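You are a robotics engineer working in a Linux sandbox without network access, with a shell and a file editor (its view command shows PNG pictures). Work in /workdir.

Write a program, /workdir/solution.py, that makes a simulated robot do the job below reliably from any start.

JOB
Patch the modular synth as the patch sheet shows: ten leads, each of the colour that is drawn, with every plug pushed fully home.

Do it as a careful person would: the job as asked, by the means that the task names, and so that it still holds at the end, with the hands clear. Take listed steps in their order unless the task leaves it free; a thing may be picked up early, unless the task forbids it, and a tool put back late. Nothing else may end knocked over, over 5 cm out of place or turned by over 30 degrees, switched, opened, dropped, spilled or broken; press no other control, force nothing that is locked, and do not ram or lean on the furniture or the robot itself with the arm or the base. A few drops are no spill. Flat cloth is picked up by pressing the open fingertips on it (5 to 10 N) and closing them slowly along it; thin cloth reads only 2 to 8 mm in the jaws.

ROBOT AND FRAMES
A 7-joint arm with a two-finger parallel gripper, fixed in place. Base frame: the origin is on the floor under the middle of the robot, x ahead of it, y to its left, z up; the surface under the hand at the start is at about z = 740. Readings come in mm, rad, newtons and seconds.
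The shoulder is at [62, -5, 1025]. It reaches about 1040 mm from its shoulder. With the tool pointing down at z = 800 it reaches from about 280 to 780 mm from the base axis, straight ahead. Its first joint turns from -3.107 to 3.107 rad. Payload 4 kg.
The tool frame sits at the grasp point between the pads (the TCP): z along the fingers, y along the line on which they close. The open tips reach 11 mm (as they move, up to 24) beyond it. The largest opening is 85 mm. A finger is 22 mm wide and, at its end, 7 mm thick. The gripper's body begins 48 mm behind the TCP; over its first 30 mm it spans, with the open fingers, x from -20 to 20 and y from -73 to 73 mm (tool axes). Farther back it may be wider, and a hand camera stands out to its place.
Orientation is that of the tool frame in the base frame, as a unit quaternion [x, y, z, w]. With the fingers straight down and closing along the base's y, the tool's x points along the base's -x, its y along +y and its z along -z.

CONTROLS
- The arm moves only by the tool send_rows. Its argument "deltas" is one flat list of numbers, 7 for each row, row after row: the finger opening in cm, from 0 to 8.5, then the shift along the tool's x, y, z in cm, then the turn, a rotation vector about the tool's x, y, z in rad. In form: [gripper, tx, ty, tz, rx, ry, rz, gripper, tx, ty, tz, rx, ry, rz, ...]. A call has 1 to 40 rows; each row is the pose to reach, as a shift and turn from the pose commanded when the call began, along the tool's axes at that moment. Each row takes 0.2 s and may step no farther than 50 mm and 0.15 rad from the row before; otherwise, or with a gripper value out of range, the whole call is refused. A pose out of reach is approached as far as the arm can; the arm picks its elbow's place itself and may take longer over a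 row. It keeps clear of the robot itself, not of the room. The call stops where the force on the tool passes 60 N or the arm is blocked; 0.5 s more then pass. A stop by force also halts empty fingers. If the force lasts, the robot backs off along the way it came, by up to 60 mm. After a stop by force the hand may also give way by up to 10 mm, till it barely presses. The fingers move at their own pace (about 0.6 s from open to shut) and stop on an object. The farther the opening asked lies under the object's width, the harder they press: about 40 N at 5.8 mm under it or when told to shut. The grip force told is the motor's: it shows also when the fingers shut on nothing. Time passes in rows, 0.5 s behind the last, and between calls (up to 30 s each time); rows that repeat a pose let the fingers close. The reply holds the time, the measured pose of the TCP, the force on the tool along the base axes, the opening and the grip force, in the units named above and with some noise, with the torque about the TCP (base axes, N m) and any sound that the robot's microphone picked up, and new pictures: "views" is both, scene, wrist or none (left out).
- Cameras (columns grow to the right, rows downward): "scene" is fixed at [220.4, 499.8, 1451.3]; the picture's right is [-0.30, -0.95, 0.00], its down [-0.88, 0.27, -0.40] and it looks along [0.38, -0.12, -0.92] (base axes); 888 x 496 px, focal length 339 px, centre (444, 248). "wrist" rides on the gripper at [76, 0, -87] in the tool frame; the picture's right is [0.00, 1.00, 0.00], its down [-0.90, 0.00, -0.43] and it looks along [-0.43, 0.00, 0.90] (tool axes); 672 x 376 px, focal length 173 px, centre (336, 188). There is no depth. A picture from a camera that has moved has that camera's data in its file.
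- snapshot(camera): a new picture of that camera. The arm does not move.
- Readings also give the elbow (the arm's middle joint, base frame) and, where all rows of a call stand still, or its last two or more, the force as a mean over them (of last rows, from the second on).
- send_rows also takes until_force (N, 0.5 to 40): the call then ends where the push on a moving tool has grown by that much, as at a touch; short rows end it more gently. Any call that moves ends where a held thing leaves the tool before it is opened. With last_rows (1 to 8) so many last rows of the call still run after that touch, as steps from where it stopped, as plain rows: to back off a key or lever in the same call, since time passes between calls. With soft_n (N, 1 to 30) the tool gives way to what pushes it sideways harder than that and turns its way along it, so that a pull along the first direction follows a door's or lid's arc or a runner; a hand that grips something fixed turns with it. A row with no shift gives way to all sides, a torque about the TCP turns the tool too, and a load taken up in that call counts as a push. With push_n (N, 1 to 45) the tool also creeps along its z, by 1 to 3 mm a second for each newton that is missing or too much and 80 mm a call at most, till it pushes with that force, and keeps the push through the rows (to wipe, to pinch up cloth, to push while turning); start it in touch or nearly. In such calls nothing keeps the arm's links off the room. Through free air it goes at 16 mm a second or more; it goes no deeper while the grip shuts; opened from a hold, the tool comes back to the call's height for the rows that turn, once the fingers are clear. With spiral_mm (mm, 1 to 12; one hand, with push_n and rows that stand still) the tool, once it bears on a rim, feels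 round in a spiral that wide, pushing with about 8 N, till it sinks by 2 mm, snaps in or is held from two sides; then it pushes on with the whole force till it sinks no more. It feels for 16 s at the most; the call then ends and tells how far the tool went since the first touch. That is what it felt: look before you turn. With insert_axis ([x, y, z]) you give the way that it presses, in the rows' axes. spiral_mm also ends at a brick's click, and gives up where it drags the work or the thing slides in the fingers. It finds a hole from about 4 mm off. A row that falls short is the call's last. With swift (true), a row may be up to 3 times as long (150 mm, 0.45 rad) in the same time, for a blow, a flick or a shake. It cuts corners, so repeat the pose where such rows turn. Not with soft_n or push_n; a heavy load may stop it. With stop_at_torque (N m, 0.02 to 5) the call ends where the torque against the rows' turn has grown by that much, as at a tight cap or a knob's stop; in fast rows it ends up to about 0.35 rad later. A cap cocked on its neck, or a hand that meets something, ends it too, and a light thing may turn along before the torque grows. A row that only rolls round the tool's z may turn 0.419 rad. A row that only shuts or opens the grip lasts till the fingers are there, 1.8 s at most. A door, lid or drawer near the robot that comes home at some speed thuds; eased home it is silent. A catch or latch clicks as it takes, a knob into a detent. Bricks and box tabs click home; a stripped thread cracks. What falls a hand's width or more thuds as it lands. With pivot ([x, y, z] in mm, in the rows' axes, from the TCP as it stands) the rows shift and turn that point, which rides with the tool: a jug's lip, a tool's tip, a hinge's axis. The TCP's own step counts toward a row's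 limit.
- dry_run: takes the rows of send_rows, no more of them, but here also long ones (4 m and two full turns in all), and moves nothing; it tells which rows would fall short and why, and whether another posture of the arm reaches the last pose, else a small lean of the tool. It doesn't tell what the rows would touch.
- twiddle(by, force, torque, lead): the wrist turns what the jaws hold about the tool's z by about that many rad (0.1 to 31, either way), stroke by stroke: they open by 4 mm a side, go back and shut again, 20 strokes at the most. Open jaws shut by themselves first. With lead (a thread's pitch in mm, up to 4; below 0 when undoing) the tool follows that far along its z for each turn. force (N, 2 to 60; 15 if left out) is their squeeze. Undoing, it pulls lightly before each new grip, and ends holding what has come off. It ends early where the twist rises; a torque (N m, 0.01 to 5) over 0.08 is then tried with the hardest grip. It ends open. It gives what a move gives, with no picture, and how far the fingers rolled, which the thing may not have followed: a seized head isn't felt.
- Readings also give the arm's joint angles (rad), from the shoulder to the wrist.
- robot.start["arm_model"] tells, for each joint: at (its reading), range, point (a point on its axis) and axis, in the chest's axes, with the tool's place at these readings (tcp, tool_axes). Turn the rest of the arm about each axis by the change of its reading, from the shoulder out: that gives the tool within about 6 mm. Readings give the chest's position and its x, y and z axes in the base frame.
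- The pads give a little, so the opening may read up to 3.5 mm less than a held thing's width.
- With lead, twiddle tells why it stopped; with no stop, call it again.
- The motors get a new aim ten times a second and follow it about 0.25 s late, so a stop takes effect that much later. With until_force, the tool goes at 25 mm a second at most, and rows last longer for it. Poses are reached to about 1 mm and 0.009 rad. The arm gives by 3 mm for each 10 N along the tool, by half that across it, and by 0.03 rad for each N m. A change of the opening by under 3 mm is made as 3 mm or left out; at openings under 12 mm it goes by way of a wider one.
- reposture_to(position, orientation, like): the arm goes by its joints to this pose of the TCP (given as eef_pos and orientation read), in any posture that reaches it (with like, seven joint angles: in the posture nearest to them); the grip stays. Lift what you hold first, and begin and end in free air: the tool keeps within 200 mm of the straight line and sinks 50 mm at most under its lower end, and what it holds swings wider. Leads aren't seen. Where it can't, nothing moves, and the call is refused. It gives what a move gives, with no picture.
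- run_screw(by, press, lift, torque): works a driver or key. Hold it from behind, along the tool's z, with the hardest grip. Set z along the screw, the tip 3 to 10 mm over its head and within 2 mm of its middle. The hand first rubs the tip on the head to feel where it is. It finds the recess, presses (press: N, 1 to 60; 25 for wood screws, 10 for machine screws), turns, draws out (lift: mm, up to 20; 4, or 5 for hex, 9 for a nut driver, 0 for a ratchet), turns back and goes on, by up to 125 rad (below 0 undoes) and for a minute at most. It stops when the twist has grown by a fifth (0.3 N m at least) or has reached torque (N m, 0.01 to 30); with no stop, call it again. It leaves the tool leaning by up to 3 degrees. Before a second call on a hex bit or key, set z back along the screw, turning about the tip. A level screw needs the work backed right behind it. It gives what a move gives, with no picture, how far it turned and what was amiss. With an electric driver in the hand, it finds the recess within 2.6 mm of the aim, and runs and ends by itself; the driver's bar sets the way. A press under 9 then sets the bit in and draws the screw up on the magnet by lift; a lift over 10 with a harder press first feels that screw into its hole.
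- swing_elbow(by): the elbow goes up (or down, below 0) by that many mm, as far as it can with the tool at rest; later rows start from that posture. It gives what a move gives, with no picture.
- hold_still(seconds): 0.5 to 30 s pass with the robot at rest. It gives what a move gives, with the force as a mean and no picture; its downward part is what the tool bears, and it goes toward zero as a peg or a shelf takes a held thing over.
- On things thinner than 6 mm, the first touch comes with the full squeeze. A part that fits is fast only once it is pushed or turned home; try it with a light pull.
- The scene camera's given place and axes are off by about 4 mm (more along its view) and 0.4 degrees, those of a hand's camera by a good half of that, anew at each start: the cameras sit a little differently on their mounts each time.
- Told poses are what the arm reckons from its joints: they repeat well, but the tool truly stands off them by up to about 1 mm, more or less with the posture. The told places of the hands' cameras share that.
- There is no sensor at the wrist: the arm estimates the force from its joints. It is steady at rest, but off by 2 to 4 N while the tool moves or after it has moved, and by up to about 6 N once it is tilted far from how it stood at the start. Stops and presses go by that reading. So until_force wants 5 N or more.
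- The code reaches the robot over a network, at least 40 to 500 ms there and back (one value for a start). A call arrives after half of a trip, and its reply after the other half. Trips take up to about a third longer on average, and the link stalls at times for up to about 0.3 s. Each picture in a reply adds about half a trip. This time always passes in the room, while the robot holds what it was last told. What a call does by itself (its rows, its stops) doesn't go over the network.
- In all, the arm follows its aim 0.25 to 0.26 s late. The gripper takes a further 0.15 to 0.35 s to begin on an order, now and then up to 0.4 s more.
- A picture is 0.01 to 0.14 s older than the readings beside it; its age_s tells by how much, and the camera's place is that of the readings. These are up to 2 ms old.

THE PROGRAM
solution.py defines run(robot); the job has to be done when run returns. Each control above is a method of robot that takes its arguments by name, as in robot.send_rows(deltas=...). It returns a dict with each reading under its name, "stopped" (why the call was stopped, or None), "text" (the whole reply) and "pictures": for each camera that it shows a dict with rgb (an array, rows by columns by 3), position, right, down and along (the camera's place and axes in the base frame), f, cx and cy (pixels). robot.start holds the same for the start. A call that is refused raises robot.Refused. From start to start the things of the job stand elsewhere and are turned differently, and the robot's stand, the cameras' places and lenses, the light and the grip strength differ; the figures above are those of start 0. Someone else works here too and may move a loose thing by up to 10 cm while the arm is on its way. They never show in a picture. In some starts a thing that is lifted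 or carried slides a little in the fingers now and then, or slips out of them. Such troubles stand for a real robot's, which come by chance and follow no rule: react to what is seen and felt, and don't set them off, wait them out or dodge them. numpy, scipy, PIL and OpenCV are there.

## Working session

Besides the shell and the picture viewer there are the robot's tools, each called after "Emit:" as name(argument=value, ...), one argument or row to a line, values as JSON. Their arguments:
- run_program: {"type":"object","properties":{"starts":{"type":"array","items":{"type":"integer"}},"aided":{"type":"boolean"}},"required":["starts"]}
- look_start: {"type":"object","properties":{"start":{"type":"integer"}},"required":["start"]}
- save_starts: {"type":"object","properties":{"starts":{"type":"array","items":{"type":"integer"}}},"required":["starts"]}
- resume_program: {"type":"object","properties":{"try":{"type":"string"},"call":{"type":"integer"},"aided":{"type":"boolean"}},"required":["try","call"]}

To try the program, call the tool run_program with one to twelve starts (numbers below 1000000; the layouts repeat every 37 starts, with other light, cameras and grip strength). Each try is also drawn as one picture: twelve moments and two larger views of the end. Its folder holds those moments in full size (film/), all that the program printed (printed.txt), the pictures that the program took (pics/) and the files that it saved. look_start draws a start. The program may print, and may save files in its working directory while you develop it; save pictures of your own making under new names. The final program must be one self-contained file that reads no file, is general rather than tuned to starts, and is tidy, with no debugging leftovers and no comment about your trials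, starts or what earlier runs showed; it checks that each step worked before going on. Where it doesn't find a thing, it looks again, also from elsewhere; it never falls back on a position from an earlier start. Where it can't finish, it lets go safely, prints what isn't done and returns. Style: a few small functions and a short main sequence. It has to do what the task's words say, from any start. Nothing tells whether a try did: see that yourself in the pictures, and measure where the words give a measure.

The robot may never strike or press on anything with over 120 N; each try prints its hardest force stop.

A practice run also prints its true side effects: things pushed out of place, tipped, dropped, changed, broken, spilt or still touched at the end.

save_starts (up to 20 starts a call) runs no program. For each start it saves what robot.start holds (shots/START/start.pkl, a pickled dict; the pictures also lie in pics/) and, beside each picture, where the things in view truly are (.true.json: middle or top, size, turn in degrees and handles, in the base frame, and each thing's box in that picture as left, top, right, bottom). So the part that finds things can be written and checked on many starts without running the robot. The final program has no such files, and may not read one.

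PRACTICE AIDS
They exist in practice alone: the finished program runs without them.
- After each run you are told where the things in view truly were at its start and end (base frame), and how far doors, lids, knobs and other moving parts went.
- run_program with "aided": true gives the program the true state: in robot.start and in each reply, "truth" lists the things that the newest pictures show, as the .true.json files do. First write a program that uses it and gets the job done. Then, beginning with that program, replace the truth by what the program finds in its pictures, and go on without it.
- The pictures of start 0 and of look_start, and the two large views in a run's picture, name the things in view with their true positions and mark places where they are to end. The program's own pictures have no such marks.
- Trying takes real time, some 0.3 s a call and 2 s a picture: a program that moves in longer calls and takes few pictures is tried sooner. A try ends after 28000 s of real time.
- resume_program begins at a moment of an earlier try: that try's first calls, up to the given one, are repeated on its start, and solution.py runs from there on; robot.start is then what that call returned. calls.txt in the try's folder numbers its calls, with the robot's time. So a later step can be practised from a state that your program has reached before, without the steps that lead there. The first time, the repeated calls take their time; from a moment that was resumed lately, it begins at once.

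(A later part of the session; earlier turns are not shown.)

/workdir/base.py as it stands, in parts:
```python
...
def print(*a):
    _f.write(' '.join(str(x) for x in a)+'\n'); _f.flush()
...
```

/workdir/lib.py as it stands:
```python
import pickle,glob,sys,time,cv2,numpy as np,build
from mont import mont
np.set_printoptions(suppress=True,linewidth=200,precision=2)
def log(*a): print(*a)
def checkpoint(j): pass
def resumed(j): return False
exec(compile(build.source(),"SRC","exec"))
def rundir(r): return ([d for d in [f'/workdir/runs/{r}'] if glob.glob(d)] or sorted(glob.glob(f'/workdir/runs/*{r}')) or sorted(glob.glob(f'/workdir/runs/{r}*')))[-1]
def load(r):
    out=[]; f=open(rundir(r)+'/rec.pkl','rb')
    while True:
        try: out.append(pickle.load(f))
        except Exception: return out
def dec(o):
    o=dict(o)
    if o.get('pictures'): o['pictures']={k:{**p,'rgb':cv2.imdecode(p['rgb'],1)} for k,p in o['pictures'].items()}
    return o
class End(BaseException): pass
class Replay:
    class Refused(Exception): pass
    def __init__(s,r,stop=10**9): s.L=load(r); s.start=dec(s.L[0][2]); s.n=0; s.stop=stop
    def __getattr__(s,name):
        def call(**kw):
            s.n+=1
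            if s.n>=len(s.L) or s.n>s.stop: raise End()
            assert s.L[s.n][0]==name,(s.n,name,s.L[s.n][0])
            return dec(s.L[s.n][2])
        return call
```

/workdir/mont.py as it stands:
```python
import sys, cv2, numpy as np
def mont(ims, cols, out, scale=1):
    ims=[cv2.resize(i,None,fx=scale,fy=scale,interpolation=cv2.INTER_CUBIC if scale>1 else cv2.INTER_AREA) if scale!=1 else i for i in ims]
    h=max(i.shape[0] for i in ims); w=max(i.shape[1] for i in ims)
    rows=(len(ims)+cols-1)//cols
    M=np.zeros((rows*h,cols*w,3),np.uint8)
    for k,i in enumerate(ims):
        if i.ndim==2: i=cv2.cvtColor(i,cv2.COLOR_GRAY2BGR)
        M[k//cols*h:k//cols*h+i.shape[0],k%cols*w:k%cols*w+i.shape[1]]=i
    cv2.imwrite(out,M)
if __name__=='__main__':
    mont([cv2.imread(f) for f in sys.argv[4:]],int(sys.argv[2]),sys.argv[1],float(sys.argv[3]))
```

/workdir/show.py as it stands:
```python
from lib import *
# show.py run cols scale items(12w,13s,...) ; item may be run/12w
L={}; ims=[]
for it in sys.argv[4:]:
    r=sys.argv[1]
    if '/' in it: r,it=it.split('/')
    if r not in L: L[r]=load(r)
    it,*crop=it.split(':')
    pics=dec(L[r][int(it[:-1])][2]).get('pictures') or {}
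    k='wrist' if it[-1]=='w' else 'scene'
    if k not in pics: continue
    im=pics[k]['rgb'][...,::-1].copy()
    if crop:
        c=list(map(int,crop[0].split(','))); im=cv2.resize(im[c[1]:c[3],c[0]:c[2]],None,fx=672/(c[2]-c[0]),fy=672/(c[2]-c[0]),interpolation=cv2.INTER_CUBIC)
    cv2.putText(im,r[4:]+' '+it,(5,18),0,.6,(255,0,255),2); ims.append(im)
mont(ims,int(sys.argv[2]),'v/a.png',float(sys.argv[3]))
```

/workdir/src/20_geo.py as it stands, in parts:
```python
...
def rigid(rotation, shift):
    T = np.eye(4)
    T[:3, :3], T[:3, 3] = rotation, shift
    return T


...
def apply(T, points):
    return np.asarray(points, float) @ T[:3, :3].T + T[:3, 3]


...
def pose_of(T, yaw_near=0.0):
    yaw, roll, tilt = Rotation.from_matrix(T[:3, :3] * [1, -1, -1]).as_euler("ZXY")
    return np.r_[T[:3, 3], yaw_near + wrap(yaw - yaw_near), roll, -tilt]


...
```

Emit:
run_program(
  starts=[0,1,3],
)

```text
start 0: the program ran to its end; ended at 113 s after 42 calls; force stops 0; side effects: none; picture: runs/013_start0/film.png
truly, at the start (base frame, mm): yellow patch lead middle [345.0, 366.0, 743.0]; yellow patch plug middle [397.0, 445.0, 745.0], turned 136.0 degrees; yellow patch plug middle [421.0, 421.0, 745.0], turned 136.0 degrees; blue patch lead middle [519.0, 236.0, 743.0]; blue patch plug middle [579.0, 309.0, 745.0], turned 130.0 degrees; blue patch plug middle [600.0, 283.0, 745.0], turned 130.0 degrees; yellow patch lead middle [144.0, 522.0, 743.0]; yellow patch plug middle [217.0, 581.0, 745.0], turned 118.0 degrees; yellow patch plug middle [233.0, 551.0, 745.0], turned 118.0 degrees; red patch lead middle [468.0, 787.0, 743.0]; red patch plug middle [377.0, 775.0, 745.0], turned 108.0 degrees; red patch plug middle [384.0, 742.0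, 745.0], turned 109.0 degrees; green patch lead middle [421.0, 221.0, 743.0]; green patch plug middle [465.0, 304.0, 745.0], turned 142.0 degrees; green patch plug middle [491.0, 283.0, 745.0], turned 142.0 degrees; green patch lead middle [315.0, 443.0, 743.0]
truly, at the end (base frame, mm): yellow patch lead middle [345.0, 366.0, 743.0]; yellow patch plug middle [397.0, 445.0, 745.0], turned 136.0 degrees; yellow patch plug middle [421.0, 421.0, 745.0], turned 136.0 degrees; blue patch lead middle [519.0, 236.0, 743.0]; blue patch plug middle [579.0, 309.0, 745.0], turned 130.0 degrees; blue patch plug middle [600.0, 283.0, 745.0], turned 130.0 degrees; yellow patch lead middle [340.0, 495.0, 795.0]; yellow patch plug middle [238.0, 554.0, 748.0], turned -125.0 degrees; yellow patch plug middle [428.0, 566.0, 797.0], turned 137.0 degrees; red patch lead middle [468.0, 787.0, 743.0]; red patch plug middle [377.0, 775.0, 745.0], turned 108.0 degrees; red patch plug middle [384.0, 742.0, 745.0], turned 109.0 degrees; green patch lead middle [421.0, 221.0, 743.0]; green patch plug middle [465.0, 304.0, 745.0], turned 142.0 degrees; green patch plug middle [491.0, 283.0, 745.0], turned 142.0 degrees; green patch lead middle [315.0, 443.0, 743.0]
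CRASH

start 1: the program ran to its end; ended at 228 s after 111 calls; force stops 0; side effects: none; picture: runs/013_start1/film.png
truly, at the start (base frame, mm): yellow patch lead middle [308.0, 83.0, 744.0]; yellow patch plug middle [394.0, 117.0, 746.0], turned 101.0 degrees; yellow patch plug middle [404.0, 89.0, 745.0], turned 100.0 degrees; blue patch lead middle [356.0, -104.0, 743.0]; blue patch plug middle [447.0, -81.0, 745.0], turned 94.0 degrees; blue patch plug middle [449.0, -114.0, 745.0], turned 94.0 degrees; yellow patch lead middle [453.0, 379.0, 743.0]; yellow patch plug middle [541.0, 414.0, 745.0], turned 101.0 degrees; yellow patch plug middle [548.0, 381.0, 745.0], turned 102.0 degrees; red patch lead middle [711.0, 381.0, 743.0]; red patch plug middle [617.0, 380.0, 745.0], turned 101.0 degrees; red patch plug middle [623.0, 347.0, 745.0], turned 101.0 degrees; green patch lead middle [346.0, -20.0, 743.0]; green patch plug middle [440.0, -12.0, 745.0], turned 84.0 degrees; green patch plug middle [437.0, -46.0, 745.0], turned 84.0 degrees; green patch lead middle [369.0, 113.0, 743.0]
truly, at the end (base frame, mm): yellow patch lead middle [308.0, 83.0, 744.0]; yellow patch plug middle [394.0, 117.0, 746.0], turned 101.0 degrees; yellow patch plug middle [403.0, 89.0, 746.0], turned 101.0 degrees; blue patch lead middle [356.0, -104.0, 743.0]; blue patch plug middle [447.0, -81.0, 745.0], turned 94.0 degrees; blue patch plug middle [449.0, -114.0, 745.0], turned 94.0 degrees; yellow patch lead middle [501.0, 228.0, 850.0]; yellow patch plug middle [595.0, 238.0, 827.0], turned 117.0 degrees; yellow patch plug middle [560.0, 181.0, 798.0], turned 85.0 degrees; red patch plug middle [617.0, 380.0, 745.0], turned 101.0 degrees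; green patch lead middle [346.0, -20.0, 743.0]; green patch plug middle [440.0, -12.0, 745.0], turned 84.0 degrees; green patch plug middle [437.0, -46.0, 745.0], turned 84.0 degrees; green patch lead middle [369.0, 113.0, 743.0]; green patch plug middle [447.0, 160.0, 746.0], turned 106.0 degrees; green patch plug middle [465.0, 129.0, 746.0], turned 109.0 degrees
CRASH

start 3: the program ran to its end; ended at 302 s after 132 calls; force stops 2, the hardest at 73 N; side effects: none; picture: runs/013_start3/film.png
truly, at the start (base frame, mm): yellow patch lead middle [254.0, 293.0, 743.0]; yellow patch plug middle [317.0, 363.0, 745.0], turned 127.0 degrees; yellow patch plug middle [338.0, 336.0, 745.0], turned 127.0 degrees; blue patch lead middle [437.0, 141.0, 743.0]; blue patch plug middle [481.0, 223.0, 745.0], turned 142.0 degrees; blue patch plug middle [508.0, 202.0, 745.0], turned 142.0 degrees; yellow patch lead middle [76.0, 475.0, 743.0]; yellow patch plug middle [161.0, 516.0, 745.0], turned 105.0 degrees; yellow patch plug middle [170.0, 483.0, 745.0], turned 105.0 degrees; red patch lead middle [328.0, 687.0, 743.0]; red patch plug middle [266.0, 617.0, 745.0], turned 149.0 degrees; red patch plug middle [295.0, 599.0, 745.0], turned 149.0 degrees; green patch lead middle [364.0, 198.0, 744.0]; green patch plug middle [425.0, 265.0, 745.0], turned 125.0 degrees; green patch plug middle [450.0, 244.0, 745.0], turned 128.0 degrees; green patch lead middle [224.0, 335.0, 743.0]
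truly, at the end (base frame, mm): yellow patch lead middle [243.0, 277.0, 743.0]; yellow patch plug middle [322.0, 319.0, 746.0], turned 104.0 degrees; yellow patch plug middle [333.0, 308.0, 746.0], turned 118.0 degrees; blue patch lead middle [437.0, 141.0, 743.0]; blue patch plug middle [481.0, 223.0, 745.0], turned 142.0 degrees; blue patch plug middle [508.0, 202.0, 745.0], turned 142.0 degrees; yellow patch lead middle [316.0, 565.0, 754.0]; yellow patch plug middle [270.0, 658.0, 747.0], turned 81.0 degrees; yellow patch plug middle [228.0, 570.0, 746.0], turned 99.0 degrees; red patch lead middle [328.0, 687.0, 743.0]; red patch plug middle [266.0, 617.0, 746.0], turned 148.0 degrees; red patch plug middle [295.0, 599.0, 745.0], turned 148.0 degrees; green patch lead middle [341.0, 289.0, 748.0]; green patch plug middle [433.0, 277.0, 746.0], turned 73.0 degrees; green patch plug middle [425.0, 248.0, 746.0], turned 67.0 degrees; green patch lead middle [223.0, 336.0, 743.0]
CRASH
```

```bash
cd /workdir; python3 rep.py 013 -v
```

```text
013_start0 113s 112r 
  13:yL2 g0,48,0. p(-0.4,-0.5,14)
  26:yU0 !28:no way to take the plug! !32:no way to take the plug! !36:no way to take the plug! !40:no way to take the plug! CRASH <run_path>.Trouble: the yellow plug could not be put into (1, 0)
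013_start1 228s 265r 
  13:yL2 g0,48,0. p(-0.4,0.0,16)
  27:yU0 g0,48,21. p(-0.3,0.3,16)
  43:wL3 !43:no way to take the plug! g-20,36,0. p(-1.6,0.2,12) p(-0.7,0.9,16)
  65:wU1 g0,48,7. p(-0.0,0.5,15)
  81:bL4 g0,48,0. p(0.0,0.1,15)
  95:bU2 !97:the other end of the blue lead is not ! !101:the other end of the blue lead is not ! !105:the other end of the blue lead is not ! !109:the other end of the blue lead is not ! CRASH <run_path>.Trouble: the blue plug could not be put into (1, 2)
013_start3 302s 365r 
  13:yL2 !14:no way to take the plug! g10,36,0 !29:the move fell short (None)! g0,48,0. p(0.2,0.4,13)
  52:yU0 g-10,36,0. p(-1.3,0.1,15)
  67:wL3 g0,36,0 !73:no way to the jack! <77:pop> <78:pop> g0,25,0 RG !95:the fingers closed to 6.1 mm, not on o! g10,36,0 !110:the move fell short (stopped in row 17! g0,48,0 !128:the move fell short (stopped in row 22! CRASH <run_path>.Trouble: the white plug could not be put into (0, 3)
```

```bash
cd /workdir && grep -A6 -m1 "^\[26 " runs/013_start0/dbg.txt | cut -c1-250; grep -v "^ " runs/013_start3/dbg.txt | cut -c1-230 | sed -n '2,200p' | grep -v "held\|lowered\|survey [rgby]" | head -70; python3 show.py 013_start0 3 0.66 28w 013_start1/96w 013_start1/97w 013_start3/65w 013_start3/73w 013_start3/76w
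```

```text
[26 60s 54r] STEP yellow (1, 0) [ 0.71  1.12 -0.97  0.85 -2.27 -1.42  2.53]
[28 64s 57r] ends [-114.73    4.87    7.03    0.03   -0.03    0.59] [-152.2   224.25    9.76    1.68    0.32    0.59] [-115.9    38.91    7.33    0.02   -0.03    0.51] [-33.03  51.77   5.7    0.03  -0.02   0.47]
[28 64s 64r] TROUBLE no way to take the plug
[32 77s 71r] ends [-114.53    5.2     6.82    0.03   -0.02    0.59] [-151.89  224.49    9.98    1.67    0.33    0.57] [-115.67   39.09    6.69    0.02    0.02    0.51]
[32 77s 78r] TROUBLE no way to take the plug
[36 90s 86r] ends [-114.68    4.65    5.59    0.02   -0.      0.6 ] [-152.14  225.27    8.78    1.67    0.3     0.58] [-115.45   38.72    5.71    0.03   -0.02    0.51]
[36 90s 93r] TROUBLE no way to take the plug
[13 32s 26r] survey white [ 116.83 -239.22    7.09   -2.7    -0.15    0.94] [ 131.97 -269.97    4.84   -2.71   -0.03    0.92] [-82.23 -39.69   8.25   0.25   0.01   0.76] [-82.87  -8.19   8.24   0.25  -0.02   0.75] [ 151.42 -219.79
[13 32s 26r] STEP yellow (0, 2) [ 0.72  0.79  0.91  1.5  -0.82  1.1   1.11]
[14 40s 30r] close [-144.08  253.13    6.65   -0.48   -0.03    0.66] 1 [-144.15  253.2     8.29   -0.44    0.18    0.73]
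[14 40s 32r] TROUBLE no way to take the plug
[22 57s 44r] survey white [ 115.93 -239.3     7.8    -2.72   -0.21    0.94] [ 130.22 -270.09    7.8    -2.75   -0.25    0.92] [-82.96  -8.3    8.2    0.24  -0.04   0.77] [-82.31 -39.7    8.4    0.26   0.01   0.76] [-262.15 -273.36
[24 66s 50r] close [-144.16  253.39    6.3    -0.48   -0.03    0.67] 2 [-143.29  252.69    6.57   -0.46    0.04    0.73]
[24 66s 50r] grasp [10. 36.] 0.0
[29 75s 58r] : [-99.0, 207.9, 1353.8]
out of reach, approached as far as the arm can: row 2 (row 2: the arm would meet the robot's body; short by 17.0 mm and 0.07 rad)
joints allow a turn about the tool's z of: [4.887, 0.0]
chest position: [-0.2, 0.0, 1024.9]
chest axes: [[1.0, 0.0, 0.0], [0.0, 1.0, 0.0], [0.0, 0.0, 1.0]]
[29 75s 58r] TROUBLE the move fell short (None)
[39 95s 74r] survey white [ 117.29 -238.57    6.01   -2.69   -0.11    0.95] [ 130.83 -269.71    7.23   -2.74   -0.23    0.94] [-83.14  -8.16   8.47   0.25  -0.03   0.76] [-82.26 -39.41   8.09   0.25   0.01   0.76] [ 153.36 -218.23
[41 103s 80r] close [-132.43  225.51    7.1    -0.13   -0.04    0.64] 2 [-131.61  225.62    6.16   -0.12   -0.03    0.74]
[41 103s 80r] grasp [ 0. 48.] 0.0
[48 116s 99r] poke [0. 0.] [0.42 0.51 5.17] 6.6 False 10.9
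[49 120s 104r] HEARD snap
[49 120s 104r] push [ 0.17  0.36 13.11] 4.9 snap 10.9
[52 123s 108r] STEP yellow (1, 0) [ 0.4   1.14 -1.4   1.42 -1.97 -1.45  2.1 ]
[54 128s 112r] ends [-115.2    64.59    6.14   -0.08    0.01    0.7 ] [-145.9   229.78    8.14    1.6     0.22    0.66] [-118.14   30.64    6.11   -0.09   -0.02    0.64]
[56 136s 120r] close [-145.9   229.78    8.14    1.6     0.22    0.66] 2 [-146.38  230.14    9.14    1.6     0.24    0.68]
[56 136s 122r] grasp [-10.  36.] 0.0
[63 152s 145r] poke [0. 0.] [-0.98  0.51  5.36] 8.5 False 10.9
[64 156s 154r] HEARD snap
[64 156s 154r] push [-1.28  0.14 14.52] 4.1 snap 10.9
[67 159s 159r] STEP white (0, 3) [ 0.68  1.2  -1.32  0.88 -2.12 -1.73  2.34]
[69 164s 172r] close [-82.26 -39.41   8.09   0.25   0.01   0.76] 2 [-94.33 -12.88   4.61   0.11  -0.01   0.7 ] [-81.46 -39.6    5.08   0.24   0.05   0.57]
[69 164s 172r] grasp [ 0. 36.] 0.0
[73 171s 192r] TROUBLE no way to the jack
[77 177s 207r] HEARD pop
[78 180s 215r] HEARD pop
[83 190s 226r] survey white [ 130.48 -270.07    8.01   -2.73   -0.29    0.87] [-126.9   -66.27    9.02    6.4     0.03    0.82] [ 123.49 -257.95    9.33   -2.66   -0.44    0.76] [-123.27  -33.04    8.33    0.12   -0.03    0.72] [ 
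[85 197s 229r] close [-126.9   -66.27    9.02    6.4     0.03    0.82] 2 [-126.12  -65.85    7.45    0.09   -0.03    0.93]
[85 197s 229r] grasp [ 0. 25.] 0.0
[89 204s 240r] regrasp [-160.   -140.      5.5     0.52    0.  ]
[95 214s 260r] TROUBLE the fingers closed to 6.1 mm, not on one plug
[103 233s 281r] survey white [ 124.82 -256.02    8.47   -2.58   -0.33    0.87] [ 130.64 -269.79    7.92   -2.74   -0.29    0.87] [-148.9  -134.97    8.65    0.01    0.03    0.74] [  34.93 -268.91    7.21   -2.78    0.07    0.69] [
[105 241s 286r] close [-153.47  -53.67    8.18    0.42   -0.05    0.68] 2 [-152.76  -53.22    7.66    0.42    0.01    0.88]
[105 241s 286r] grasp [10. 36.] 0.0
[110 254s 306r] : [158.9, 308.0, 1293.9]
joints allow a turn about the tool's z of: [3.665, -4.014]
chest position: [-0.3, -0.2, 1024.9]
chest axes: [[1.0, 0.0, 0.0001], [0.0, 1.0, 0.0002], [-0.0001, -0.0002, 1.0]]
stops so far: 1, the hardest at 64 N
stopped in row 17: the force on the tool passed its limit at 64 N (the readings are from after the stop); the commanded pose is now the measured one
[110 254s 306r] TROUBLE the move fell short (stopped in row 17: the force on the tool passed its limit at 64 N (the readings are from after the stop); the commanded pose is now the measured one)
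[120 272s 323r] survey white [ 130.87 -270.25    7.65   -2.73   -0.26    0.87] [-167.42   -3.51   11.23    1.04   -0.23    0.78] [-166.19  -77.11    8.79   -0.7    -0.09    0.75] [  35.42 -270.34    5.68   -2.8    -0.03    0.69] [
[123 282s 329r] close [-167.42   -3.51   11.23    1.04   -0.23    0.78] 3 [-167.06   -3.25   10.62    1.05   -0.09    0.88]
[123 282s 329r] grasp [ 0. 48.] 0.0
[128 297s 354r] : [102.1, 260.0, 1352.9]
joints allow a turn about the tool's z of: [3.84, -4.189]
chest position: [-0.3, -0.2, 1024.9]
chest axes: [[1.0, 0.0, 0.0001], [0.0, 1.0, 0.0002], [-0.0001, -0.0002, 1.0]]
stops so far: 2, the hardest at 73 N
stopped in row 22: the force on the tool passed its limit at 73 N (the readings are from after the stop); the commanded pose is now the measured one
[128 297s 354r] TROUBLE the move fell short (stopped in row 22: the force on the tool passed its limit at 73 N (the readings are from after the stop); the commanded pose is now the measured one)
[132 302s 365r] Traceback (most recent call last):
<run_path>.Trouble: the white plug could not be put into (0, 3)
```

View /workdir/v/a.png

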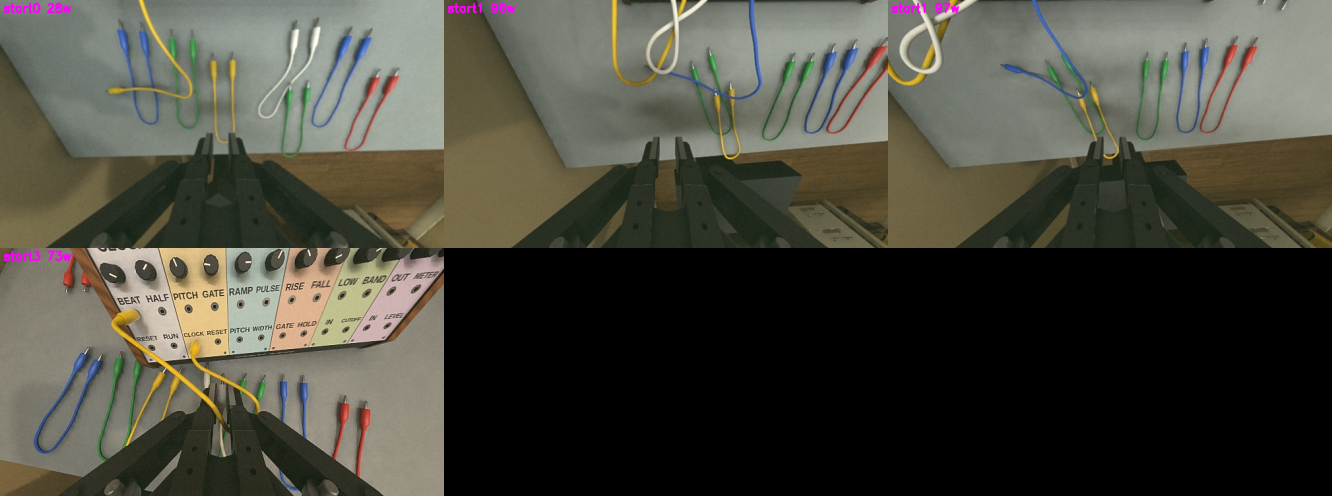

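```bash
cd /workdir && python3 - <<'E'
from lib import *
L=load('013_start3')
st=pickle.load(open('runs/013_start3/state_67.pkl','rb')); W=np.linalg.inv(st[1]['work'])
for i in list(range(105,112))+list(range(126,130)):
    o=L[i][2]; T=W@rigid(Rotation.from_quat(o['orientation']).as_matrix(),o['eef_pos']); p=pose_of(T)
    print(i,len(L[i][1]['deltas'])//7,p[:3].round(),np.degrees(p[3:]).round(),np.array(o['joint angles']),(W[:3,:3]@o['ft_force']).round(),o['torque'],o['grip_width'])
print(st[1]['work'][:3,3], apply(W,[62,0,1025]))
E
python3 show.py 013_start3 3 0.66 68w 69w 72w 109w 110w 128w 013_start1/94w 013_start1/80w 013_start1/82w
```

```text
105 4 [-178. -117.   64.] [44. 26. 50.] [-0.43  0.96 -0.4   2.   -0.76  0.83  2.09] [-0.  3.  3.] [-0.38, -0.33, -0.06] 22.1
106 9 [-162.  -63.   36.] [34.  0. 35.] [-0.51  1.17 -1.15  2.42 -0.94 -0.52  2.18] [-1.  2. -0.] [0.08, -0.19, 0.07] 22.1
107 6 [-163.  -63.   27.] [34.  0. 35.] [-0.51  1.2  -1.13  2.43 -0.9  -0.55  2.16] [-0.  2.  0.] [-0.06, -0.06, 0.06] 22.1
108 2 [-163.  -63.   27.] [34.  0. 35.] [-0.51  1.2  -1.13  2.43 -0.9  -0.55  2.16] [0. 2. 0.] [-0.03, -0.06, 0.08] 10.9
109 3 [-189.  -81.   86.] [34.  0. 35.] [-0.64  0.89 -1.12  2.45 -1.15 -0.24  2.33] [-1.  2.  0.] [-0.14, -0.17, -0.04] 10.9
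110 17 [-61.  69. 147.] [ -2.  -2. -16.] [ 1.28  0.87  0.74  1.26 -0.5   1.49  0.13] [-5. -3.  5.] [0.13, -0.09, 0.06] 11.2
111 1 [-83.  69. 167.] [ -2.  -2. -15.] [ 1.32  0.79  0.75  1.34 -0.47  1.47  0.13] [ 0. -1.  1.] [0.29, 0.21, 0.0] 11.2
126 2 [-175.  -17.   24.] [60. -0. 54.] [-0.57  1.28 -0.87  2.24 -0.49  0.14  2.37] [-1.  3.  5.] [-0.23, -0.07, 0.24] 10.9
127 3 [-197.  -57.   70.] [60. -1. 54.] [-0.67  1.08 -0.83  2.24 -0.51  0.36  2.36] [-1.  2. -1.] [0.18, -0.27, -0.14] 10.9
128 22 [-46.  74. 150.] [ 0. -0.  5.] [ 1.44  0.67  0.78  1.63 -0.54  0.98  0.24] [-8. -3.  4.] [-0.29, 0.12, 0.03] 10.9
129 1 [-65.  75. 171.] [ 1. -0.  6.] [ 1.5   0.6   0.83  1.69 -0.51  0.98  0.23] [1. 0. 1.] [-0.2, 0.17, 0.13] 10.9
[443.58 389.01 739.17] [-543.83  -34.42  285.83]
```

View /workdir/v/a.png

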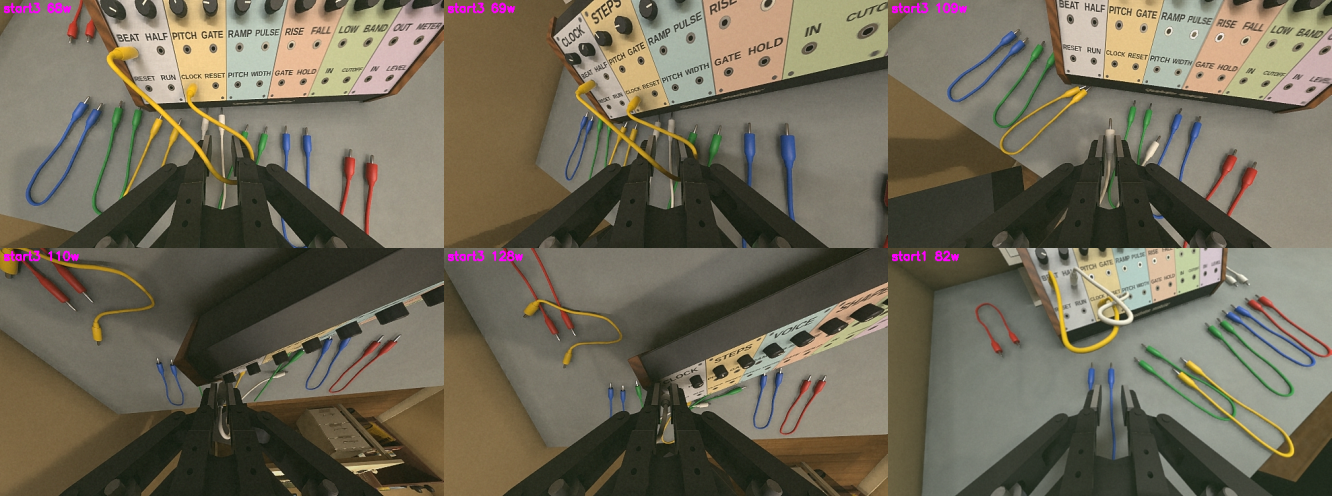

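View /workdir/runs/013_start1/film.png

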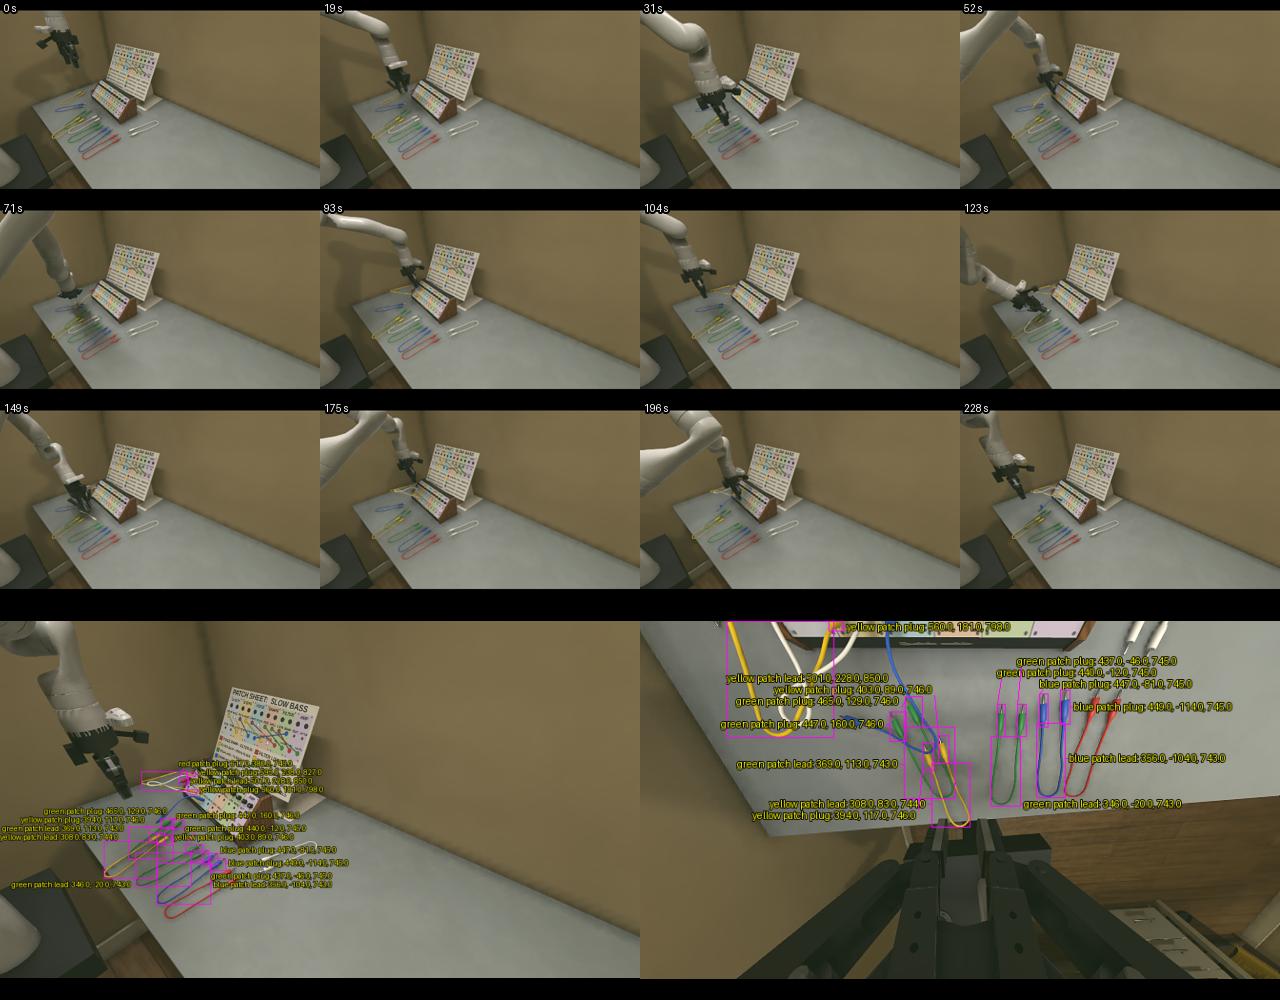

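```bash
cd /workdir && wc -l src/* && cat src/10_head.py src/20_geo.py src/30_arm.py
```

```text
   41 src/10_head.py
   99 src/20_geo.py
  104 src/30_arm.py
   98 src/40_synth.py
  113 src/50_plugs.py
  144 src/60_plan.py
  138 src/70_moves.py
   86 src/80_job.py
  823 total
"""Patch the modular synth: ten leads, each plug found by eye, picked up and pushed home.

Lengths are in mm and angles in rad. The work frame has its origin on the table under the middle
of the lower jack row, x towards the back, y to the left and z up. A hand pose is
(x, y, z, yaw, roll, tilt): at yaw 0 the hand camera is on the far side, and tilt swings the
fingertips towards the camera's side.
"""
import itertools

import cv2
import numpy as np
from scipy.optimize import least_squares
from scipy.spatial.transform import Rotation

deg = np.radians
UP = np.array([0.0, 0.0, 1.0])

# The synth: its panel slopes by 45 degrees and has two rows of twelve jacks.
TABLE_Z, JACK_Z, JACK_PITCH, ROW_PITCH = 740.0, 51.5, 30.0, 42.0
ACROSS = np.array([0.0, -1.0, 0.0])
SLOPE = np.array([1.0, 0.0, 1.0]) / np.sqrt(2)
NORMAL = np.array([-1.0, 0.0, 1.0]) / np.sqrt(2)
LOWER, UPPER = 0, 1
JACKS = [(row, column) for row in (LOWER, UPPER) for column in range(12)]
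MODULE_TINTS = [(190, 194, 197), (226, 202, 135), (160, 195, 195), (226, 180, 150), (185, 205, 145), (200, 180, 200)]


# A plug, measured from the middle of its body: the pin's tip, the body's front and its profile.
TIP, HALF_BODY, PLUG_RADIUS = 26.5, 12.5, 5.5
PROFILE = [(10, 5.5), (5, 5.5), (0, 5.5), (-5, 5.5), (-10, 5.5), (-16, 3.8), (-20, 3.0), (-23, 2.2)]
LEAD_TINTS = {"red": (1.3, 0.58, 0.55), "yellow": (1.35, 1.12, 0.3), "green": (0.5, 1.05, 0.6), "blue": (0.46, 0.68, 1.27), "white": (1.4, 1.4, 1.4)}

# The hand as balls (x, y, z, radius) in the tool frame, its fingertips' corners, and its opening for a plug.
HAND_BALLS = np.array([(x, side * y, z, r) for side in (-1, 1) for x, y, z, r in [
    (-11, 14, 24, -2), (11, 14, 24, -2), (0, 6, 8, 11), (0, 9, -10, 13), (0, 26, -36, 20), (0, 42, -62, 27), (45, 22, -153, 30)]]
    + [(83, 0, -101, 21), (-42, 0, -94, 24)] + [(0, 0, -z, 42 + z / 30) for z in range(100, 311, 42)], float)
FINGERTIPS = list(itertools.product((-11, 11), (0,), (24,)))
OPEN = 22.0

# How far the hand leans back over a plug's cord as it takes it, in degrees; the least that clears the panel.
SLANTS, LEAST_SLANT = (48, 42, 36, 25, 12, 0, -12, -24), 34

# ---------------------------------------------------------------- geometry

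def unit(v):
    return v / np.linalg.norm(v, axis=-1, keepdims=True)


def wrap(angle):
    return (angle + np.pi) % (2 * np.pi) - np.pi


def rigid(rotation, shift):
    T = np.eye(4)
    T[:3, :3], T[:3, 3] = rotation, shift
    return T


def upright(x, y, z, yaw):
    return rigid(Rotation.from_euler("z", yaw).as_matrix(), (x, y, z))


def apply(T, points):
    return np.asarray(points, float) @ T[:3, :3].T + T[:3, 3]


def matrix(pose):
    turn = Rotation.from_euler("ZXY", [pose[3], pose[4], -pose[5]]).as_matrix()
    return rigid(turn * [1, -1, -1], pose[:3])


def pose_of(T, yaw_near=0.0):
    yaw, roll, tilt = Rotation.from_matrix(T[:3, :3] * [1, -1, -1]).as_euler("ZXY")
    return np.r_[T[:3, 3], yaw_near + wrap(yaw - yaw_near), roll, -tilt]


def shifted(pose, by):
    return np.r_[pose[:3] + by, pose[3:]]


def between(poses, step=40.0, turn=0.13):
    """The poses on straight lines through the given ones, without the first."""
    out = []
    for a, b in zip(poses, poses[1:]):
        n = int(np.ceil(max(np.linalg.norm((b - a)[:3]) / step, np.abs(b - a)[3:].sum() / turn / 1.1, 1e-9)))
        out += [a + (b - a) * k / n for k in range(1, n + 1)]
    return out


def on_panel(across, up, out=0.0):
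    across, up, out = (np.asarray(v, float)[..., None] for v in (across, up, out))
    return JACK_Z * UP + across * ACROSS + up * SLOPE + out * NORMAL


def jack_at(jack, out=0.0):
    return on_panel((jack[1] - 5.5) * JACK_PITCH, jack[0] * ROW_PITCH, out)


def synth_gap(points):
    """How far points are from the synth's case, roughly; negative inside."""
    x, y, z = np.moveaxis(points, -1, 0)
    return np.max([(points - JACK_Z * UP) @ NORMAL, np.abs(y) - 192, -21 - x, x - 115, z - 127], 0)


# ---------------------------------------------------------------- pictures

class View:
    """A picture with its camera's place: told (base frame) and place (work frame, corrected)."""

    def __init__(self, picture):
        self.rgb = np.asarray(picture["rgb"])
        self.f, self.centre = picture["f"], np.array([picture["cx"], picture["cy"]]) - 0.5
        axes = np.column_stack([picture["right"], picture["down"], picture["along"]])
        self.told = self.place = rigid(axes, picture["position"])
        self.grey, self.paints = np.full(3, 120.0), {}

    def settle(self, work, mount):
        self.place = np.linalg.inv(work) @ self.told @ mount
        return self

    def pixels(self, points):
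        seen = (points - self.place[:3, 3]) @ self.place[:3, :3]
        return seen[..., :2] / np.maximum(seen[..., 2:], 1e-3) * self.f + self.centre

    def shows(self, point, margin=20.0):
        """Whether the hand camera sees all around this point, past the fingers and the synth."""
        eye = self.place[:3, 3]
        if (point - eye) @ self.place[:3, 2] < 40 or synth_gap(np.linspace(eye, point, 30)[:-3]).min() < 0:
            return False
        pixel, room = self.pixels(point), margin * self.f / np.linalg.norm(point - eye)
        u, v = (np.abs(pixel - self.centre)[0] - room) / self.f, (pixel[1] - self.centre[1] + room) / self.f
        return np.all((pixel > room) & (pixel < 2 * self.centre - room)) and (v < 0.13 or u > 0.25 + 1.6 * max(v - 0.25, 0))

    def sample(self, image, points):
        """The image's values where these points are seen; zero outside the picture."""
        flat = np.clip(self.pixels(points), -9, 9999).reshape(-1, 2).astype(np.float32)
        padded = np.pad(flat, ((0, -len(flat) % 512), (0, 0))).reshape(-1, 512, 2)
        values = cv2.remap(image, padded, None, cv2.INTER_LINEAR).reshape(-1, *image.shape[2:])
        return values[:len(flat)].reshape(*points.shape[:-1], *image.shape[2:])


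# ---------------------------------------------------------------- the arm

class Trouble(Exception):
    """A step that did not work out; the caller may try it in another way."""


class Joints:
    """The arm's kinematics, to foresee the postures that straight moves lead to."""

    def __init__(self, start):
        model, chest = start["arm_model"], np.array(start["chest position"])
        self.at, self.limit = np.array(model["at"]), np.array(model["range"])
        self.points, self.axes = np.array(model["point"]) + chest, np.array(model["axis"])
        self.tool = rigid(np.array(model["tool_axes"]).T, model["tcp"] + chest)
        self.cross = np.cross(np.eye(3), self.axes[:, None])

    def forward(self, q):
        d = (q - self.at)[:, None, None]
        turns = np.eye(3) + np.sin(d) * self.cross + (1 - np.cos(d)) * self.cross @ self.cross
        R, t, points, axes = np.eye(3), np.zeros(3), [], []
        for turn, point, axis in zip(turns, self.points, self.axes):
            points.append(R @ point + t)
            axes.append(R @ axis)
            R = R @ turn
            t = points[-1] - R @ point
        return rigid(R, t) @ self.tool, np.array(points), np.array(axes)

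    def towards(self, q, goal):
        """The posture near q that reaches the goal and its joints' places, or None."""
        free = np.ones(7)
        low, high = self.limit[:, 0] + 0.02, self.limit[:, 1] - 0.02
        for _ in range(8):
            T, points, axes = self.forward(q)
            error = np.r_[(goal - T)[:3, 3] / 1000, np.cross(T[:3, :3].T, goal[:3, :3].T).sum(0) / 2]
            if np.abs(error).max() < 1e-3:
                return q, points
            J = np.vstack([np.cross(axes, T[:3, 3] - points).T / 1000, axes.T]) * free
            q = q + J.T @ np.linalg.solve(J @ J.T + 1e-5 * np.eye(6), error)
            free[(q < low) | (q > high)] = 0
            q = np.clip(q, low, high)
        return None


class Arm:
    """Moves the hand through poses of the work frame and takes pictures."""

    def __init__(self, robot):
        self.robot, self.joints = robot, Joints(robot.start)
        self.work, self.mount, self.opening, self.grey = np.eye(4), np.eye(4), 85.0, None
        self.plugs, self.cords, self.sounds = [], [], []
        self.read(robot.start)
        self.aim = self.told

    def read(self, reply):
        self.reply, self.q = reply, np.array(reply["joint angles"])
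        self.told = rigid(Rotation.from_quat(reply["orientation"]).as_matrix(), reply["eef_pos"])
        self.width = reply["grip_width"]
        self.sounds.append(str(reply.get("heard")))
        if reply.get("heard"): log("HEARD", reply["heard"])  #DEV

    @property
    def hand(self):
        return np.linalg.inv(self.work) @ self.told

    @property
    def pose(self):
        return pose_of(np.linalg.inv(self.work) @ self.aim, self.q[6])

    @property
    def force(self):
        return self.work[:3, :3].T @ self.reply.get("mean force", self.reply["ft_force"])

    def rows(self, poses, look=False, **options):
        """One call through these poses. True if nothing stopped it."""
        goals = [self.work @ matrix(pose) for pose in poses]
        deltas = []
        for goal in goals:
            step = np.linalg.inv(self.aim) @ goal
            deltas += [self.opening / 10, *step[:3, 3] / 10, *Rotation.from_matrix(step[:3, :3]).as_rotvec()]
        self.read(self.robot.send_rows(deltas=[float(v) for v in deltas], views="wrist" if look else "none", **options))
        miss = np.linalg.inv(goals[-1]) @ self.told
        off = np.linalg.norm(miss[:3, 3]) > 14 or Rotation.from_matrix(miss[:3, :3]).magnitude() > 0.06
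        arrived = not (self.reply["stopped"] or off)
        self.aim = goals[-1] if arrived else self.told
        return arrived

    def go(self, *poses, opening=None, step=40.0, look=False):
        """Moves through the poses in free air; with look, returns the hand camera's view."""
        self.opening = self.opening if opening is None else opening
        path = between([self.pose, *poses], step) or [self.pose]
        while path:
            turned = np.cumsum(np.abs(np.diff([self.pose, *path], axis=0))[:, 3:].sum(1))
            n = min(40, np.sum(turned < 2.8))
            if not self.rows(path[:n], look and n == len(path)):
                log(self.reply["text"].split("elbow")[1])  #DEV
                raise Trouble(f"the move fell short ({self.reply['stopped']})")
            path = path[n:]
        return self.view() if look else None

    def view(self):
        view = View(self.reply["pictures"]["wrist"]).settle(self.work, self.mount)
        view.grey = self.grey
        return view
```

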